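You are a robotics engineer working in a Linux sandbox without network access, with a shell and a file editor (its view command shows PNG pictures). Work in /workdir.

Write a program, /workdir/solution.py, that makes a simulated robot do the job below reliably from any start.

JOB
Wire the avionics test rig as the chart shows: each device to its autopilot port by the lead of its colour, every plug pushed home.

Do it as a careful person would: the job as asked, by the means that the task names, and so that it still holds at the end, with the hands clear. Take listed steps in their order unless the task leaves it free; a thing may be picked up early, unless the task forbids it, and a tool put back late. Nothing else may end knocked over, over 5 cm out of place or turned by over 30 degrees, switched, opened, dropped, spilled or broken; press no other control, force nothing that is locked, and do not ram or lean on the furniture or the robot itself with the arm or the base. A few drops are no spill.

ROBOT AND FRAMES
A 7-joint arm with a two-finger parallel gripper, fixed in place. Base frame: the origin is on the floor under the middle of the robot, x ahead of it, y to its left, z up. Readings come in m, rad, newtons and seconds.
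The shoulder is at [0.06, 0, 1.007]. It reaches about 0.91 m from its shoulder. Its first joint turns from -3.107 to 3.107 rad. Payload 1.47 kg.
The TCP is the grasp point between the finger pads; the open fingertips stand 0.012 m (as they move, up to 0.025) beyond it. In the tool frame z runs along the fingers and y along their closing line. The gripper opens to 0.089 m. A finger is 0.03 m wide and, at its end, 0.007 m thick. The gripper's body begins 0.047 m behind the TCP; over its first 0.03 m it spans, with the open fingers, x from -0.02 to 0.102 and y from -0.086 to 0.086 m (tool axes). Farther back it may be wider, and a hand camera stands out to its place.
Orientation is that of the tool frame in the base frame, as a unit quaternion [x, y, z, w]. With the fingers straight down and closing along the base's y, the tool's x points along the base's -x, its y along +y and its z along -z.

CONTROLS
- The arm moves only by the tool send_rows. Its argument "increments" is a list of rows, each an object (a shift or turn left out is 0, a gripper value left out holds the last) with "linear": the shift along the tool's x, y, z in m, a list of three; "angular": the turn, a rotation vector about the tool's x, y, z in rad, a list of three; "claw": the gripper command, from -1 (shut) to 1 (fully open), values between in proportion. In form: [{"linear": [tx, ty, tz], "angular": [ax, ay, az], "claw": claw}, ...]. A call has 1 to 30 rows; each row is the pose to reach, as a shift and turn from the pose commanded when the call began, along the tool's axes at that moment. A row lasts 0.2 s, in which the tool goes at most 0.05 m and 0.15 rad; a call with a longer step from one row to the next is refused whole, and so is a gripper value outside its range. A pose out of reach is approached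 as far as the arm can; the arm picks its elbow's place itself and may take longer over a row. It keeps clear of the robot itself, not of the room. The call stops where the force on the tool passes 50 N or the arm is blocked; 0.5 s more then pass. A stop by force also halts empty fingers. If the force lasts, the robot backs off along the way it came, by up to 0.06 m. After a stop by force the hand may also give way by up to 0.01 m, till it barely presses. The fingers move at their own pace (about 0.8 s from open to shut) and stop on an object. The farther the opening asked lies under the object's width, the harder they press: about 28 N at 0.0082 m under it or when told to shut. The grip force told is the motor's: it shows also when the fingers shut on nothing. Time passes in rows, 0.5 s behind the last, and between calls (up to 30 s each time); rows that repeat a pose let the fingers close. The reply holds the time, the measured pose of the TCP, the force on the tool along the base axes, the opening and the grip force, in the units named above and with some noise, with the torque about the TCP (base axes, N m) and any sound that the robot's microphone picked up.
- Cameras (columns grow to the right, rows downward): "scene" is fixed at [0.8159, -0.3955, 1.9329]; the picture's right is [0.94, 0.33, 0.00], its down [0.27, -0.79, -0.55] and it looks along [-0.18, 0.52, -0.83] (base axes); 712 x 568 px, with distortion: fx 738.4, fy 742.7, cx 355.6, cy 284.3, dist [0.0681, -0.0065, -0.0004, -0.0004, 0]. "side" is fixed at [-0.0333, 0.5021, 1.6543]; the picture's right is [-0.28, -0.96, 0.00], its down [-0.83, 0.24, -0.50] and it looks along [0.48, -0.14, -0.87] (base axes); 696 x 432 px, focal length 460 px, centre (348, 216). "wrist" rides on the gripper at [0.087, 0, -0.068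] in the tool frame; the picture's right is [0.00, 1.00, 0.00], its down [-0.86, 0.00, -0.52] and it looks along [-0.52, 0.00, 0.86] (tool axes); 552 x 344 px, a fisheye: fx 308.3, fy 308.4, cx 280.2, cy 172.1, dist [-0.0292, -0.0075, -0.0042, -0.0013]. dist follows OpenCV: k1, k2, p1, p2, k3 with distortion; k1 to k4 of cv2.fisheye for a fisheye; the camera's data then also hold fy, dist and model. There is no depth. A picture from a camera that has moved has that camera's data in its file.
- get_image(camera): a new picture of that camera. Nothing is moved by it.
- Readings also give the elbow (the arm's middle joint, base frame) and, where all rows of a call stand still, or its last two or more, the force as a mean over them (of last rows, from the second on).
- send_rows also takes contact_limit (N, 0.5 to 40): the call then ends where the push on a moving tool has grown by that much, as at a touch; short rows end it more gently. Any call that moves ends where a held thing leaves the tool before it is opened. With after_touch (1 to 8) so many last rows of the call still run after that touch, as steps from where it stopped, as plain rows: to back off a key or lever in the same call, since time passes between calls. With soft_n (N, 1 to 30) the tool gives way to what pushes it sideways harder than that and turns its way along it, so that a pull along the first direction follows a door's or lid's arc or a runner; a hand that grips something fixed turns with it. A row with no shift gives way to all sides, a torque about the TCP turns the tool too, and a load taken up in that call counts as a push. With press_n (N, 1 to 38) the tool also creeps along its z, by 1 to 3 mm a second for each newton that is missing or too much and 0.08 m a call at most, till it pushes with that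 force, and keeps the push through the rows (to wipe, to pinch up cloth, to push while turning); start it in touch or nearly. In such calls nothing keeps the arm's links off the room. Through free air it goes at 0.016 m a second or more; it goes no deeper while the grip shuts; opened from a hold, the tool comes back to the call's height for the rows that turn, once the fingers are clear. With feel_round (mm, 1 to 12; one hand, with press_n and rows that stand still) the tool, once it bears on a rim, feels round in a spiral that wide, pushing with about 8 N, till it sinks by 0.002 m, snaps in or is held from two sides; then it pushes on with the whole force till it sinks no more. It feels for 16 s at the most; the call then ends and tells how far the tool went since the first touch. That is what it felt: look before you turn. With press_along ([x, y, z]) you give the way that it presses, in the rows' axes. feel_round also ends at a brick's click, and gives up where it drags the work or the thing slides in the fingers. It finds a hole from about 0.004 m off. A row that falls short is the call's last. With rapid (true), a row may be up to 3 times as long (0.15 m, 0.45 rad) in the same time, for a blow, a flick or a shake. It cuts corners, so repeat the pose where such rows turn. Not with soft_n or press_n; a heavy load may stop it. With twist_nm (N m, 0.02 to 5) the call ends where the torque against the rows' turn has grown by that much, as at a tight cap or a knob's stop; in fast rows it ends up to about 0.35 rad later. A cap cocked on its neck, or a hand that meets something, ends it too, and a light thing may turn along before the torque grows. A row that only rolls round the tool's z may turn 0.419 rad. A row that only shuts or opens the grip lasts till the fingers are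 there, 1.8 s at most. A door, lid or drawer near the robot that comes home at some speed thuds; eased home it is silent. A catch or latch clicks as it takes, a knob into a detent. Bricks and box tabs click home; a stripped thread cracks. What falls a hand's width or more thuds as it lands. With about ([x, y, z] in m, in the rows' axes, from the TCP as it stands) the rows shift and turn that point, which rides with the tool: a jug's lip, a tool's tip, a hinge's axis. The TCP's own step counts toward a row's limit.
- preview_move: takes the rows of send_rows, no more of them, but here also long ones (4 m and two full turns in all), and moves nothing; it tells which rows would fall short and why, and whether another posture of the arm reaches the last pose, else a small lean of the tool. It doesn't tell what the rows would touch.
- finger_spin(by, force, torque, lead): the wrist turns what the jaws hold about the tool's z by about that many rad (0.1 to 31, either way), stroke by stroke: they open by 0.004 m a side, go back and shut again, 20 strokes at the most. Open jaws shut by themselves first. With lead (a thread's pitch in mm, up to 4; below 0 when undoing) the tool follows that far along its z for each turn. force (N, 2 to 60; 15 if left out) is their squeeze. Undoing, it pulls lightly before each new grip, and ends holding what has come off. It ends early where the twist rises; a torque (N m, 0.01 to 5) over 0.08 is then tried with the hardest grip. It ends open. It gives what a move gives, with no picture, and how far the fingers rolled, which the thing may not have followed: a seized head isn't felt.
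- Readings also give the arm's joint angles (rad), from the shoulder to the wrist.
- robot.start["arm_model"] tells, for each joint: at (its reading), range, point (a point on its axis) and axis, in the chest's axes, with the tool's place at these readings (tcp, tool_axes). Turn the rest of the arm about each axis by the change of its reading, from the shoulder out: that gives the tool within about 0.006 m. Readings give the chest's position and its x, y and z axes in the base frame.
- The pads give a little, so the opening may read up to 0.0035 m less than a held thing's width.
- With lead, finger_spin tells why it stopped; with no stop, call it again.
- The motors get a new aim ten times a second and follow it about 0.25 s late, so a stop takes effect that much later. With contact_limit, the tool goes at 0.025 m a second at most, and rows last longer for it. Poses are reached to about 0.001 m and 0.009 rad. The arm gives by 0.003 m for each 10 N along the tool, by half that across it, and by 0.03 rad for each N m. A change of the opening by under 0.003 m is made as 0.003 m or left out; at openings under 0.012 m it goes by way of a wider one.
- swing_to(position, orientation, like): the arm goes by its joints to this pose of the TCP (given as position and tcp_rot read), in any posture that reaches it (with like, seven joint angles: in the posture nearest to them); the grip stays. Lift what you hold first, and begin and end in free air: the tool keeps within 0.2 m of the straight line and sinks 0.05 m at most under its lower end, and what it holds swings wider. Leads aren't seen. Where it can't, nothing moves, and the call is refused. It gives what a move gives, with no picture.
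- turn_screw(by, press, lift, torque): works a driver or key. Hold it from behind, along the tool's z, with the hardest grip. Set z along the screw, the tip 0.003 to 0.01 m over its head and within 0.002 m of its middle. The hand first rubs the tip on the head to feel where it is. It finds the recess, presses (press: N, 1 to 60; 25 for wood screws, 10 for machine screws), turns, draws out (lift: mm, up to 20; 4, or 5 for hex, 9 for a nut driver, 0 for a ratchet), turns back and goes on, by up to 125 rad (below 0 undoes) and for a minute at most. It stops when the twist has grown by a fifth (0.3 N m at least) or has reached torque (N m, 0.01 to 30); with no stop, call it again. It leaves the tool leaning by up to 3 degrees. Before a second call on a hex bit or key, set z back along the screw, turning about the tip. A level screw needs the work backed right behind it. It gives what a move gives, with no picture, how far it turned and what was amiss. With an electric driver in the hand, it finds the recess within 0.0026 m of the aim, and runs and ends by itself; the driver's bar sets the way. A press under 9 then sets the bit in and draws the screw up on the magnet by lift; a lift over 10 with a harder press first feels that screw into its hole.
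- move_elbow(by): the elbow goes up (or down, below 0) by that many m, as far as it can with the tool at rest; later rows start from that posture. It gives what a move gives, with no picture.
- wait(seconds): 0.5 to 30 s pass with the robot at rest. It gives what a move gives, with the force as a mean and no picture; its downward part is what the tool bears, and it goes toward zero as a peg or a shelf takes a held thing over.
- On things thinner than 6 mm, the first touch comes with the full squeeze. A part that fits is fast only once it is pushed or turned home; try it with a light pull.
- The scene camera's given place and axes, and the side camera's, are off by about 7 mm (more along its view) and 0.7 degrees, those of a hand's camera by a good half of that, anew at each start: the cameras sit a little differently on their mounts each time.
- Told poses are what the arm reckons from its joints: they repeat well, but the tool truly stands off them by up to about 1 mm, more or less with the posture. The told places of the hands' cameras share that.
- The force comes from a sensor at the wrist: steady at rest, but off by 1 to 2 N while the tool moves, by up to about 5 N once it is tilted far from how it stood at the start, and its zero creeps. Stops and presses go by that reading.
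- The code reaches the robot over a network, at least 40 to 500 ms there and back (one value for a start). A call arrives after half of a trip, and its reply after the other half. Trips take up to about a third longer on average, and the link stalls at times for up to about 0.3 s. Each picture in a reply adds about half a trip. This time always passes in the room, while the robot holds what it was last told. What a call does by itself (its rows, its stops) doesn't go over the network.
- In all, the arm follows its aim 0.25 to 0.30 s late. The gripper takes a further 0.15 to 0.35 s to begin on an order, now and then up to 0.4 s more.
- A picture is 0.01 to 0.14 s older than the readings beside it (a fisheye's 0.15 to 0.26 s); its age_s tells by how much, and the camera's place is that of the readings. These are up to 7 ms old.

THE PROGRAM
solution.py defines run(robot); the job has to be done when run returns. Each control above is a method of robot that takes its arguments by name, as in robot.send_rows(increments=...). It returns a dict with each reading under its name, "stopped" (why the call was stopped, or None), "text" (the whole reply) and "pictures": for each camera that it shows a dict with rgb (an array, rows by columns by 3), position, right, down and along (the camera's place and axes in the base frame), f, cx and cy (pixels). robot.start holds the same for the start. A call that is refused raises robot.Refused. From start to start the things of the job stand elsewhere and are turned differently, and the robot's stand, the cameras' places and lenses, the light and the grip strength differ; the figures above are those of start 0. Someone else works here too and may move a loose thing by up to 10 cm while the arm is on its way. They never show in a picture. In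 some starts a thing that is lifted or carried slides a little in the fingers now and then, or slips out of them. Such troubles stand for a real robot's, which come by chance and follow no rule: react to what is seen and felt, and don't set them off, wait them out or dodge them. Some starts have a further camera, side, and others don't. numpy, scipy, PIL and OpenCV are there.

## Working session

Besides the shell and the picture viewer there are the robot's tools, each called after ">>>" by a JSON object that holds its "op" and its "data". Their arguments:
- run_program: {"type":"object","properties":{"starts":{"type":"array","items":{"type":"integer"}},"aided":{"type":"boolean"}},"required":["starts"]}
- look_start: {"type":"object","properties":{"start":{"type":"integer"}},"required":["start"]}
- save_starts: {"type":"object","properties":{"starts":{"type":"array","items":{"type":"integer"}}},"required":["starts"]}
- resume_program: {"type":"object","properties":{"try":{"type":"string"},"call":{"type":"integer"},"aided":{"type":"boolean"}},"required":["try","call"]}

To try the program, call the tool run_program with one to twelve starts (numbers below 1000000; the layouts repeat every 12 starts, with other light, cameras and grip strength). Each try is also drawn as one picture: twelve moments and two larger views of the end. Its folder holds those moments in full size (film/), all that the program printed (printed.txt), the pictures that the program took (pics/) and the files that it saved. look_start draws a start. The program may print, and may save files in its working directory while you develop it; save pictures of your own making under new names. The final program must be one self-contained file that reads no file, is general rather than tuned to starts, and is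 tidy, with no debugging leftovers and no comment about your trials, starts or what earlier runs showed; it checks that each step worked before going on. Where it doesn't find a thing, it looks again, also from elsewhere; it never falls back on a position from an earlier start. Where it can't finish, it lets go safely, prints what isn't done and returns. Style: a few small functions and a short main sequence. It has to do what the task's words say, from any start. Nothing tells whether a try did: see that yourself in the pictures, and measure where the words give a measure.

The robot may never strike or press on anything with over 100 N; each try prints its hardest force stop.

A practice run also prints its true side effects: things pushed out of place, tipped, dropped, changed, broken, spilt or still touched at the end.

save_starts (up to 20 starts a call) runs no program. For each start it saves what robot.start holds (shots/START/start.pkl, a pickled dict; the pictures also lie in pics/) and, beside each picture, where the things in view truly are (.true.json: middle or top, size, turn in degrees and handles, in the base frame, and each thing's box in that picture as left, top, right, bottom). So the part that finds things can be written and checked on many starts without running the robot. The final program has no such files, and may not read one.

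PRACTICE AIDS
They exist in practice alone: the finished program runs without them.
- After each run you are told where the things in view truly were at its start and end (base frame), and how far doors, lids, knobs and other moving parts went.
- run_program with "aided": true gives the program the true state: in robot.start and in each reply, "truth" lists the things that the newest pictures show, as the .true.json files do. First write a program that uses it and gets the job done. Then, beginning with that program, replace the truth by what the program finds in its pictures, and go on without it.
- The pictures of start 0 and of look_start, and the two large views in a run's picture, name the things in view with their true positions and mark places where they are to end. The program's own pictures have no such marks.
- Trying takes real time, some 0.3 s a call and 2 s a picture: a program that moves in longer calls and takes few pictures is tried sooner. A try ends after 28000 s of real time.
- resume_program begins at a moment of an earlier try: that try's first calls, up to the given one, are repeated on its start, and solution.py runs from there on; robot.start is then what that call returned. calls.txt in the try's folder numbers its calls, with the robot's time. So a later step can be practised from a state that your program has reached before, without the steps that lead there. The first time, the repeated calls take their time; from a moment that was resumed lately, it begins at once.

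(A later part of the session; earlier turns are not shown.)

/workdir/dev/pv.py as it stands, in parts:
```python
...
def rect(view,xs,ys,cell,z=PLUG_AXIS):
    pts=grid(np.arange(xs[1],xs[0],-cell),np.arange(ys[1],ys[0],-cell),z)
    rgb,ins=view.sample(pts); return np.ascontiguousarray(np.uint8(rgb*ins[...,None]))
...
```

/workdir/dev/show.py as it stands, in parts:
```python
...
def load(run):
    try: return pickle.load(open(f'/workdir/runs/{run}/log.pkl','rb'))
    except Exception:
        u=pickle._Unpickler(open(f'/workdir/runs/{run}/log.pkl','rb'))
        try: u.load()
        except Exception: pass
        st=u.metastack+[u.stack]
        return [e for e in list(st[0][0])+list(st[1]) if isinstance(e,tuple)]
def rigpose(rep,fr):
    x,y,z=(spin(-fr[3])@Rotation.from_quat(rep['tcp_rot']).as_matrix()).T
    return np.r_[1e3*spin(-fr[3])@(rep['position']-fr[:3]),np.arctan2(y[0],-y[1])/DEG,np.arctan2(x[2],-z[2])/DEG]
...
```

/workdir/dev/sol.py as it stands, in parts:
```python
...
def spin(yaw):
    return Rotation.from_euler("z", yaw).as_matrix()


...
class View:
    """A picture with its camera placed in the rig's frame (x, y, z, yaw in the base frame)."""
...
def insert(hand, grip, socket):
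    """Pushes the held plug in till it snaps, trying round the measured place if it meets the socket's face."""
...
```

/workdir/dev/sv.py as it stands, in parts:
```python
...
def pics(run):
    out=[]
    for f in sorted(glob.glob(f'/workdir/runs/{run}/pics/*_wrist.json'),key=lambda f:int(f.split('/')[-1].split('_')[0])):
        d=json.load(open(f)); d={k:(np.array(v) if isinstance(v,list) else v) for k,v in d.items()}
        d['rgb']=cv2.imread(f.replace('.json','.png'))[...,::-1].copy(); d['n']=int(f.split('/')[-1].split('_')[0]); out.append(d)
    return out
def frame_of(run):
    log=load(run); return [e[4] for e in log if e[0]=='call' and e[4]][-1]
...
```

View /workdir/tmp/a.png

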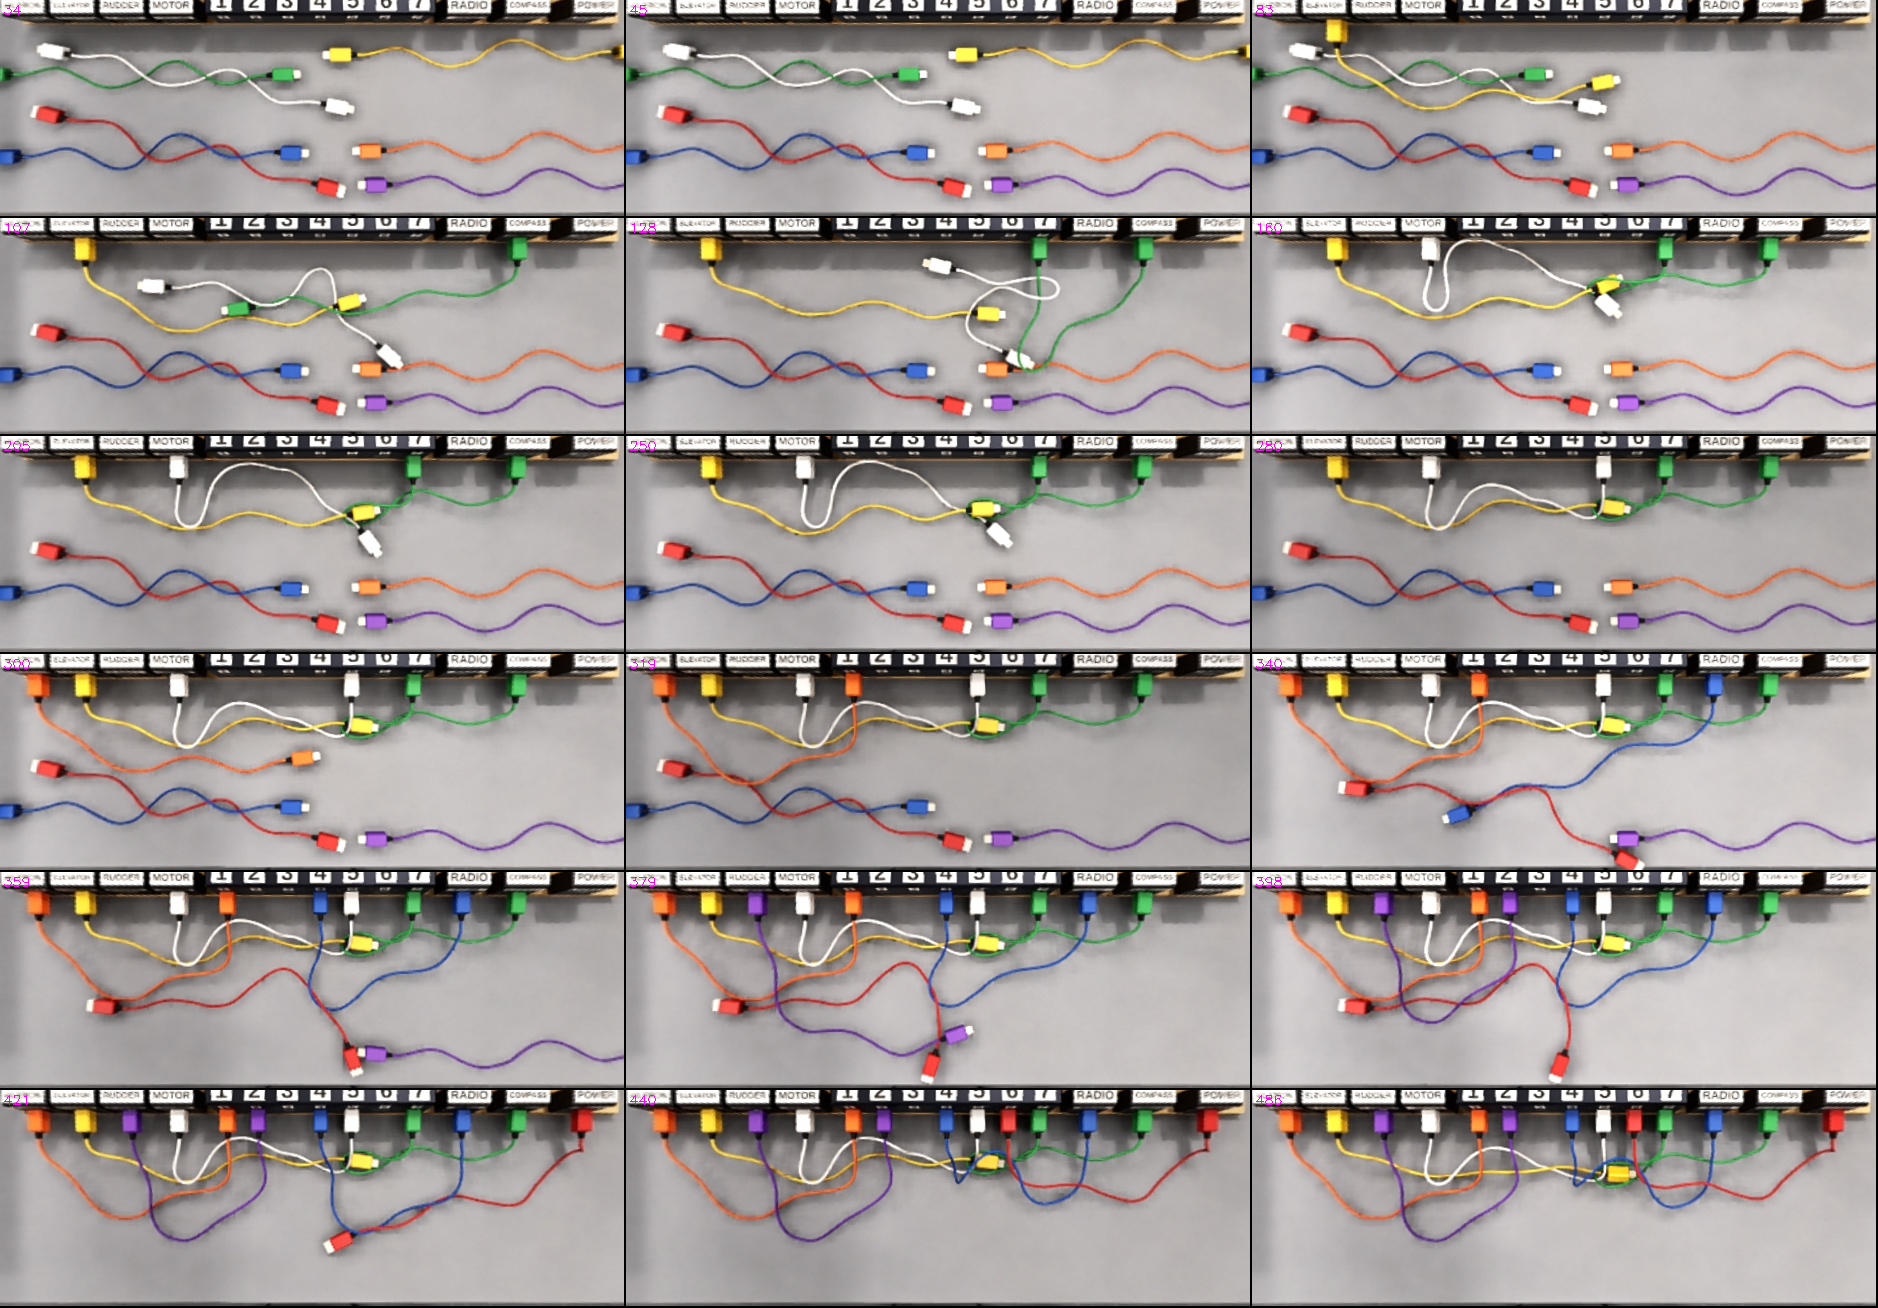

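```bash
cd /workdir; python - <<'EOF'
import sys; sys.path.insert(0,'/workdir/dev')
from show import *
for run in ('022_start38','022_start45','022_start46'):
    calls=[e for e in load(run) if e[0]=='call' and 'position' in e[3] and e[4]]
    for a,b in zip(calls,calls[1:]):
        if b[3]['stopped'] and 'contact_limit' not in b[2]:
            fr=b[4][0]
            print(run[-2:],b[5],np.round(rigpose(a[3],fr)),np.round(rigpose(b[3],fr)),np.round(spin(-fr[3])@b[3]['wrist_force']),b[2],b[3]['stopped'][:150])
EOF
python dev/brief.py 022_start39 022_start41 022_start3{6,7} 022_start4{0,2,3,4,7} | cut -c1-270 | grep -E "SL|!|===" | sed -E 's/h-?[0-9.]+,[-0-9.,]+ p-?[0-9]+//; s/,1\.[0-9]+\)/)/g; s/\[snap x-[0-9]+\]/ok/; s/ \[0\..*//'
```

```text
38 136 [-57. -32.  40. -66.   0.] [-62. -22.  39. -66.   0.] [ 0. -1.  2.] {'press_n': 5, 'soft_n': 7} stopped in row 11: the force on the tool passed its limit at 50 N (the readings are from after the stop); the commanded pose is now the measured one
38 630 [-83. -59.  42.  75.   0.] [-87. -57.  42.  75.  -0.] [ 1. -0.  2.] {'press_n': 5, 'soft_n': 7} stopped in row 9: the force on the tool passed its limit at 50 N (the readings are from after the stop); the commanded pose is now the measured one
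38 1030 [-89. -65.  42.  69.   0.] [-100.  -66.   42.   69.    0.] [ 1. -1.  1.] {'press_n': 5, 'soft_n': 7} stopped in row 13: the force on the tool passed its limit at 50 N (the readings are from after the stop); the commanded pose is now the measured one
38 1325 [-81. -60.  44. -81.   0.] [-98. -62.  42. -80.  -0.] [ 1. -1.  0.] {'press_n': 5, 'soft_n': 7} stopped in row 15: the force on the tool passed its limit at 50 N (the readings are from after the stop); the commanded pose is now the measured one
38 1384 [-79. -46.  42. -84.   0.] [-80. -36.  42. -84.   0.] [0. 0. 2.] {'press_n': 5, 'soft_n': 7} stopped in row 12: the force on the tool passed its limit at 50 N (the readings are from after the stop); the commanded pose is now the measured one
45 231 [-149.  -16.   38.   78.    0.] [-136.  -13.   38.   78.    0.] [-1. -0.  4.] {'press_n': 5, 'soft_n': 7} stopped in row 12: the force on the tool passed its limit at 50 N (the readings are from after the stop); the commanded pose is now the measured one
46 134 [-89.  49.  38. -66.   0.] [-95.  62.  38. -66.  -1.] [-1.  1.  2.] {'press_n': 5, 'soft_n': 7} stopped in row 14: the force on the tool passed its limit at 50 N (the readings are from after the stop); the commanded pose is now the measured one
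46 157 [-110.  -10.   38.   60.   -0.] [-109.  -34.   38.   60.    0.] [-0.  0. -1.] {'press_n': 5, 'soft_n': 7} stopped in row 20: the force on the tool passed its limit at 50 N (the readings are from after the stop); the commanded pose is now the measured one
46 771 [-90.  29.  61.  74.   6.] [-94.  39. 117.  76.   7.] [0. 1. 0.] {} stopped in row 4: the force on the tool passed its limit at 54 N (the readings are from after the stop); the commanded pose is now the measured one
46 833 [-90.  42.  38.  60.   0.] [-94.  38.  38.  60.   0.] [-1.  1.  3.] {'press_n': 5, 'soft_n': 7} stopped in row 9: the force on the tool passed its limit at 50 N (the readings are from after the stop); the commanded pose is now the measured one
=== 022_start39
47 98s COMPASS g(-30,-57,-93°) SL(-9,-16) g(-45,-49,-93°) G0 w16.0 pull-65,-260  ok
131 320s POWER r(-86,17,-99°) SL(-0,-18) r(-102,20,-102°) G0 w16.4 pull-155,-305  ok P38
167 424s 6 r(-107,16,69°) G0 w16.0 pull-80,-72 !carry:red lead is caught w16.0@175 down
190 475s 3 y(-68,-51,-63°) SL(16,9) y(-51,-58,-66°) SL(18,0) y(-47,-65,-69°) SL(16,-9) y(-48,-60,-72°) SL(30,0) !pick_up:plug is hemmed in w88.9@226
237 573s 3 y(-43,-63,-72°) SL(26,-15) y(-45,-62,-72°) SL(-23,-39) y(-87,-53,-66°) SL(9,16) y(-68,-53,-60°) SL(26,15) !pick_up:plug is hemmed in w88.9@273
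304 736s 1 o(-136,30,-87°) SL(9,16) o(-119,24,-90°) G0 w16.0 pull-80,108  ok
387 963s 6 r(-36,-8,48°) SL(9,16) r(-44,7,63°) SL(16,9) r(-48,16,75°) SL(18,0) r(-47,18,78°) SL(26,15) !pick_up:plug is hemmed in w88.9@423
428 1049s 3 y(-42,-25,-27°) SL(0,30) y(-42,-26,-33°) SL(0,18) y(-33,-15,-24°) SL(23,-39) y(-30,-55,-51°) SL(-39,-23) !pick_up:plug is hemmed in w88.9@464
=== 022_start41
54 126s 7 g(-96,17,69°) SL(9,-16) g(-77,20,66°) G0 w15.9 pull-80,-108  ok
101 245s 3 y(-122,9,-84°) SL(18,0) y(-118,-7,-84°) G0 w15.9 pull-80,36  ok
147 348s 6 r(-148,-13,81°) SL(9,-16) r(-135,-14,72°) SL(16,-9) r(-129,-15,69°) SL(18,0) r(-134,-18,72°) SL(9,16) !pick_up:plug is hemmed in w88.4@183
207 482s 1 o(-102,-6,-117°) SL(9,-16) o(-114,-2,-117°) SL(16,-9) o(-119,-1,-120°) SL(18,0) o(-119,-2,-123°) SL(16,9) !pick_up:plug is hemmed in w88.7@244
249 589s 1 o(-114,-3,-117°) SL(30,0) o(-110,-3,-105°) SL(26,-15) o(-111,-3,-105°) SL(45,0) o(-114,9,-99°) SL(9,16) !pick_up:plug is hemmed in w88.7@289
=== 022_start36
35 64s ELEVATOR y(-23,18,81°) SL(-26,15) y(-39,3,75°) G-6 w16.0 pull-95,365  ok
=== 022_start37
60 136s 7 g(-29,72,96°) SL(9,16) g(-45,80,96°) G0 w15.9 pull-80,-108  ok
114 282s 1 o(-64,25,-81°) SL(18,0) o(-61,15,-81°) G0 w15.9 pull-80,108  ok
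=== 022_start40
35 65s ELEVATOR y(-12,-47,84°) SL(0,30) y(-40,-44,90°) SL(16,9) y(-47,-32,90°) G0 w16.0 pull-55,275  ok
72 156s COMPASS g(-23,39,-93°) SL(-0,-18) g(-39,40,-93°) SL(-16,-9) g(-47,50,-99°) G0 w16.0 pull-65,-230  ok
166 388s 6 r(-136,-9,78°) SL(-0,-18) r(-119,-13,75°) G0 w16.0 pull-80,-72  ok
=== 022_start42
35 65s COMPASS g(-13,67,-96°) SL(-0,-30) g(-40,70,-96°) SL(16,-9) g(-50,59,-99°) G0 w16.0 pull-85,-230  ok P38
75 170s ELEVATOR y(-27,-74,87°) SL(0,18) y(-43,-72,87°) G0 w16.0 pull-125,305  ok
121 283s 3 y(-133,-37,-105°) SL(9,16) y(-122,-41,-96°) G0 w16.0 pull-80,36  ok
169 398s 6 r(-129,-3,81°) SL(-16,-9) r(-123,-21,84°) G0 w16.0 pull-80,-72  ok
=== 022_start43
47 82s ELEVATOR y(-23,-50,99°) SL(26,15) y(-39,-33,96°) SL(30,0) y(-38,-5,99°) SL(16,9) y(-49,6,96°) G0 w15.9 pull-155,365  ok
101 222s POWER r(-28,73,-96°) SL(26,-15) r(-43,52,-96°) G0 w15.9 pull-55,-305  ok P38
137 309s 6 r(-80,29,87°) SL(18,0) r(-82,14,93°) SL(45,0) r(-78,13,99°) G-6 w15.9 pull-80,-72  ok
=== 022_start44
41 82s POWER r(-17,-1,-87°) SL(-15,-26) r(-42,7,-96°) G0 w16.0 pull-55,-305  ok
75 165s ELEVATOR y(-21,-68,99°) SL(-15,26) y(-43,-85,99°) G0 w16.0 pull-75,275  ok
122 292s COMPASS g(-24,61,-93°) SL(-0,-18) g(-41,63,-96°) G0 w16.0 pull-135,-260  ok
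157 393s 7 g(-71,66,69°) SL(-0,-18) g(-55,61,66°) G0 w16.0 pull-80,-108  ok
=== 022_start47
35 60s COMPASS g(-27,32,-87°) SL(-9,-16) g(-42,39,-87°) G0 w15.9 pull-45,-230  ok
106 217s 3 y(-62,-32,-81°) SL(18,0) y(-59,-42,-81°) G0 w15.9 pull-80,36  ok
164 333s 6 r(-127,-6,81°) SL(16,-9) r(-116,-2,81°) SL(-9,-16) r(-102,-13,78°) G0 w15.9 pull-80,-72  ok
```

```bash
cd /workdir; python - <<'EOF'
import sys; sys.path.insert(0,'/workdir/dev')
from sv import *
ims=[]
for n in (38,43,44,45,46):
    run='022_start%d'%n; fr,mo=frame_of(run)
    ps=[p for p in pics(run) if View(p,fr,mo).place[2]>0.3 and abs(View(p,fr,mo).place[1])<0.03 and p['n']>25]
    im=rect(View(ps[0],fr,mo),(-0.235,0.0),(-0.45,0.45),0.0009); cv2.putText(im,'layout %d'%(n%12),(3,14),0,0.5,(255,0,255),1); ims.append(im)
ims.append(ims[0]*0)
cv2.imwrite('tmp/a.png',np.vstack([np.hstack(ims[i:i+2]) for i in range(0,6,2)])[...,::-1])
EOF
python dev/brief.py 022_start38 | grep -E "side" | cut -c1-250; for n in 38 43 44 45 46; do python dev/brief.py 022_start$n | awk 'NR>1&&/snap/{printf "%s ", substr($3,1,3)} END{print ""}'; done
```

```text
1166 2598s 3 y(-85,-55,-87°,1.01) SL(39,-23) y(-79,-61,-87°,1.19) G-6 !take:lies on its side w13.2@1182
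1189 2644s 3 y(-77,-60,-84°,1.11) SL(0,-18) y(-77,-60,-78°,1.10) SL(-15,-26) y(-78,-58,-78°,1.08) G0 !take:lies on its side w13.2@1214
1268 2800s 3 y(-83,-58,66°,1.04) SL(0,18) y(-84,-56,66°,1.02) SL(15,26) y(-85,-53,-93°,1.06) SL(26,-15) y(-77,-58,-78°,1.12) G0 !take:lies on its side w12.8@1302
ELE COM 7 MOT 5 AIL 1 RAD 4 RUD 2 POW 6 
ELE POW 6 COM 7 3 AIL 1 5 MOT RUD 2 RAD 4 
POW ELE 6 COM 7 3 AIL 1 5 MOT RAD 4 RUD 2 
ELE COM 7 POW 3 RAD AIL 6 RUD 2 4 1 5 MOT 
POW AIL 6 COM ELE 1 RAD 4 RUD 5 MOT 3 2 3 7 
```

View /workdir/tmp/a.png

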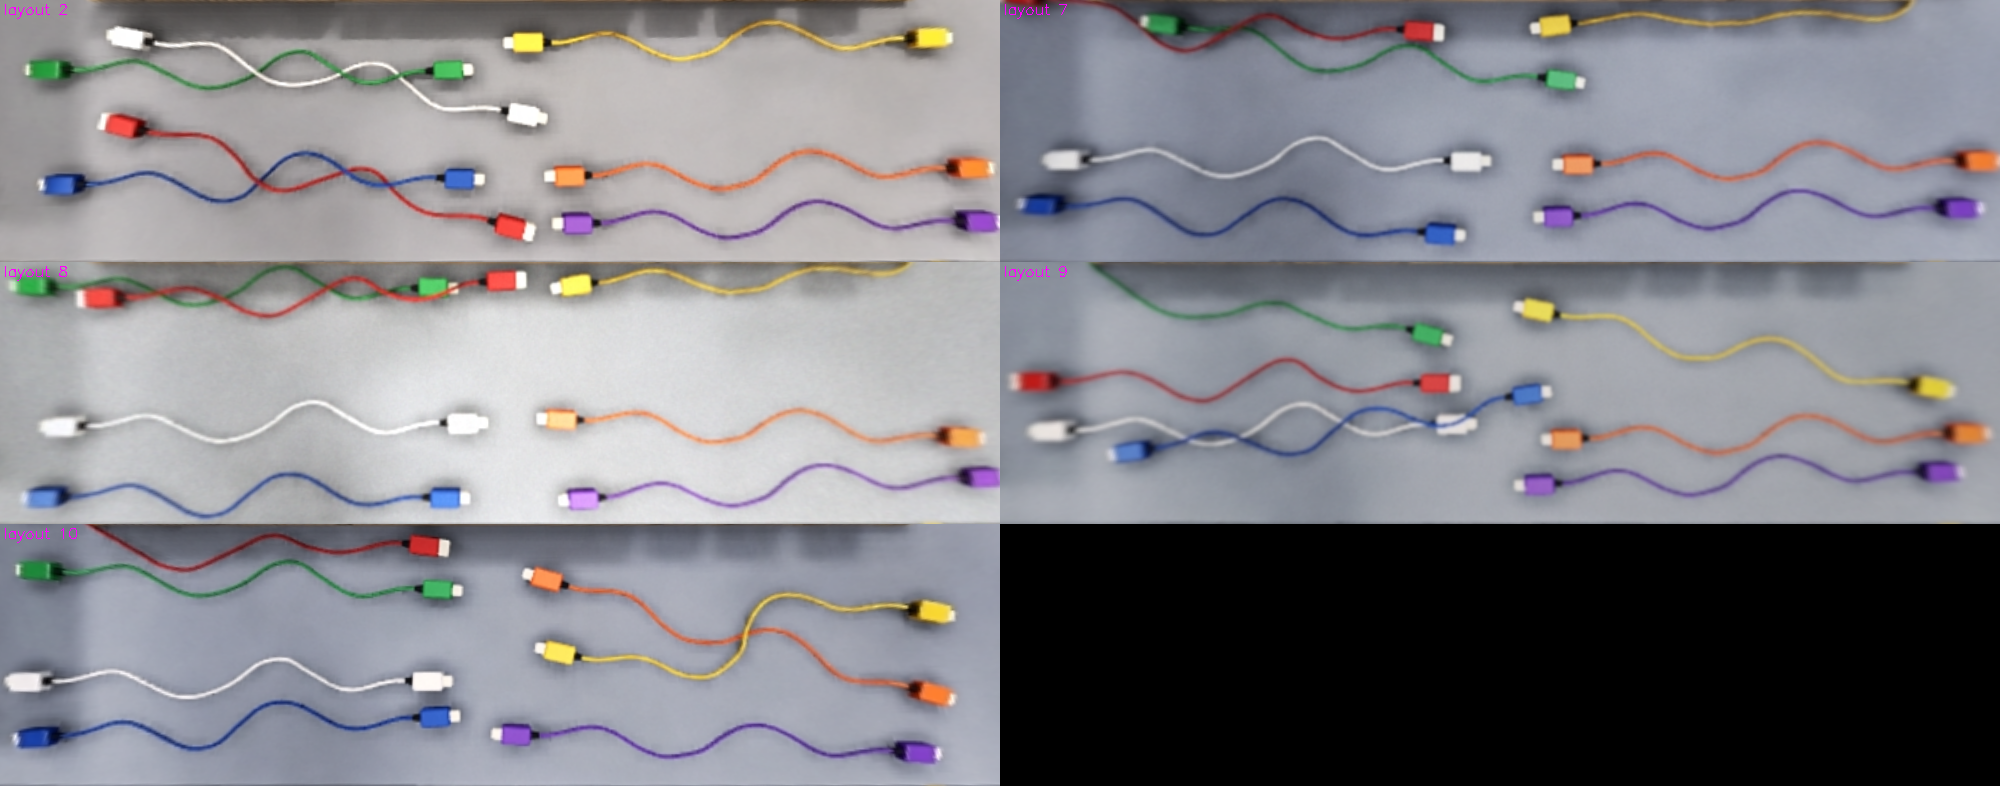

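```bash
cd /workdir; python dev/show.py 022_start46 756 776 | cut -c1-130; python dev/sv.py tmp/a.png 3 022_start46 0 27
```

```text
  756 1730s -83.0 33.5 100.0 87.1 15.1 w88.7 F -1 0 0 J3=0.0  swing_to   
  757 1731s -82.8 33.3 100.3 86.9 15.0 w88.7 F -1 0 0 J3=0.0  wait   
  758 pic
< inspect g(-80,87,87°,1.49) g(-80,87,87°,1.49) 1 3 4 5 6 AILERON COMPASS ELEVATOR MOTOR POWER RADIO RUDDER
> plan_way g(-80,87,87°,1.49) 1 3 4 5 6 AILERON COMPASS ELEVATOR MOTOR POWER RADIO RUDDER g(-80,87,87°,1.49) 0 0 0 0 Failed 6.0000
< plan_way 0 0 0 0
> take g(-80,87,87°,1.49) [-0.0804 0.0785 0.0312 1.5184 0.1047]
  759 1734s -80.8 78.2 86.2 86.9 6.2 w26.4 F -1 0 0 J3=0.0     
  760 1735s -80.2 78.4 61.3 86.9 5.7 w26.4 F -1 0 0 J3=0.0     
  761 1737s -80.1 78.2 30.9 86.9 5.7 w26.4 F -1 0 0 J3=0.0 lim3    
  762 1739s -80.0 78.1 31.2 86.9 5.7 w16.1 F -1 -0 0 J3=0.0     
< take g(-80,87,87°,1.49) [-0.0804 0.0785 0.0312 1.5184 0.1047]
< pick_up g(-80,87,87°,1.49) [-0.0804 0.0785 0.0312 1.5184 0.1047]
> plan_pull g(-80,87,87°,1.49) [-0.0804 0.0785 0.0312 1.5184 0.1047] 7 g(-80,88,87°,1.47) p(-188,-50,-105°,1.40) 1 3 4 5 6 AILERON
< plan_pull -0.0800 0.0870 1.5184 -0.0800 -0.1080 0.7592 -0.0600 -0.1080 0
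> carry g(-80,87,87°,1.49) [-0.0804 0.0785 0.0312 1.5184 0.1047] 7 -0.0800 0.0870 1.5184 -0.0800 -0.1080 0.7592 -0.0600 -0.1080 0 
  763 1739s -80.0 78.3 34.6 86.9 5.7 w16.4 F -1 0 0 J3=0.0 lim9  STOP  
  764 1745s -81.9 27.7 76.4 74.0 6.5 w16.4 F 0 5 -0 J3=-0.0 lim9  STOP  
! carry the green lead is caught
> set_down g(-80,87,87°,1.49) [-0.0804 0.0785 0.0312 1.5184 0.1047] g(-80,88,87°,1.47) p(-188,-50,-105°,1.40) 1 3 4 5 6 AILERON CO
  765 1747s -89.6 29.7 76.7 74.0 6.1 w16.4 F 1 4 0 J3=-0.0 lim6  STOP  
  766 1748s -90.0 28.8 53.4 73.9 6.0 w16.4 F 0 3 -0 J3=-0.0 lim3  STOP  
  767 1751s -89.5 30.2 31.5 73.9 5.8 w16.4 F -3 2 2 J3=-0.0 lim3  STOP  
> let_go 
  768 1752s -89.6 29.3 31.5 73.9 5.8 w23.9 F -1 0 0 J3=-0.0     
  769 1755s -88.9 30.2 60.7 74.3 6.1 w24.5 F 1 2 -1 J3=-0.0 lim5  STOP  
  770 1756s -90.1 29.0 60.9 73.9 6.0 w49.3 F -1 1 0 J3=-0.0     
  771 1758s -93.6 39.2 117.1 76.0 7.2 w49.3 F 0 1 0 J3=-0.0   STOP pop 
  772 1761s -139.9 -0.5 300.2 -0.3 15.0 w49.3 F -1 0 0 J3=0.0  swing_to   
  773 1763s -139.9 -0.1 299.9 -0.2 15.0 w88.7 F -1 0 0 J3=0.0     
  774 1764s -139.9 -0.1 299.9 -0.2 15.0 w88.7 F -1 0 0 J3=0.0  wait   
  775 pic
  776 1768s -139.5 248.7 300.1 -0.1 14.8 w88.7 F -0 0 -0 J3=0.0  swing_to   
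```

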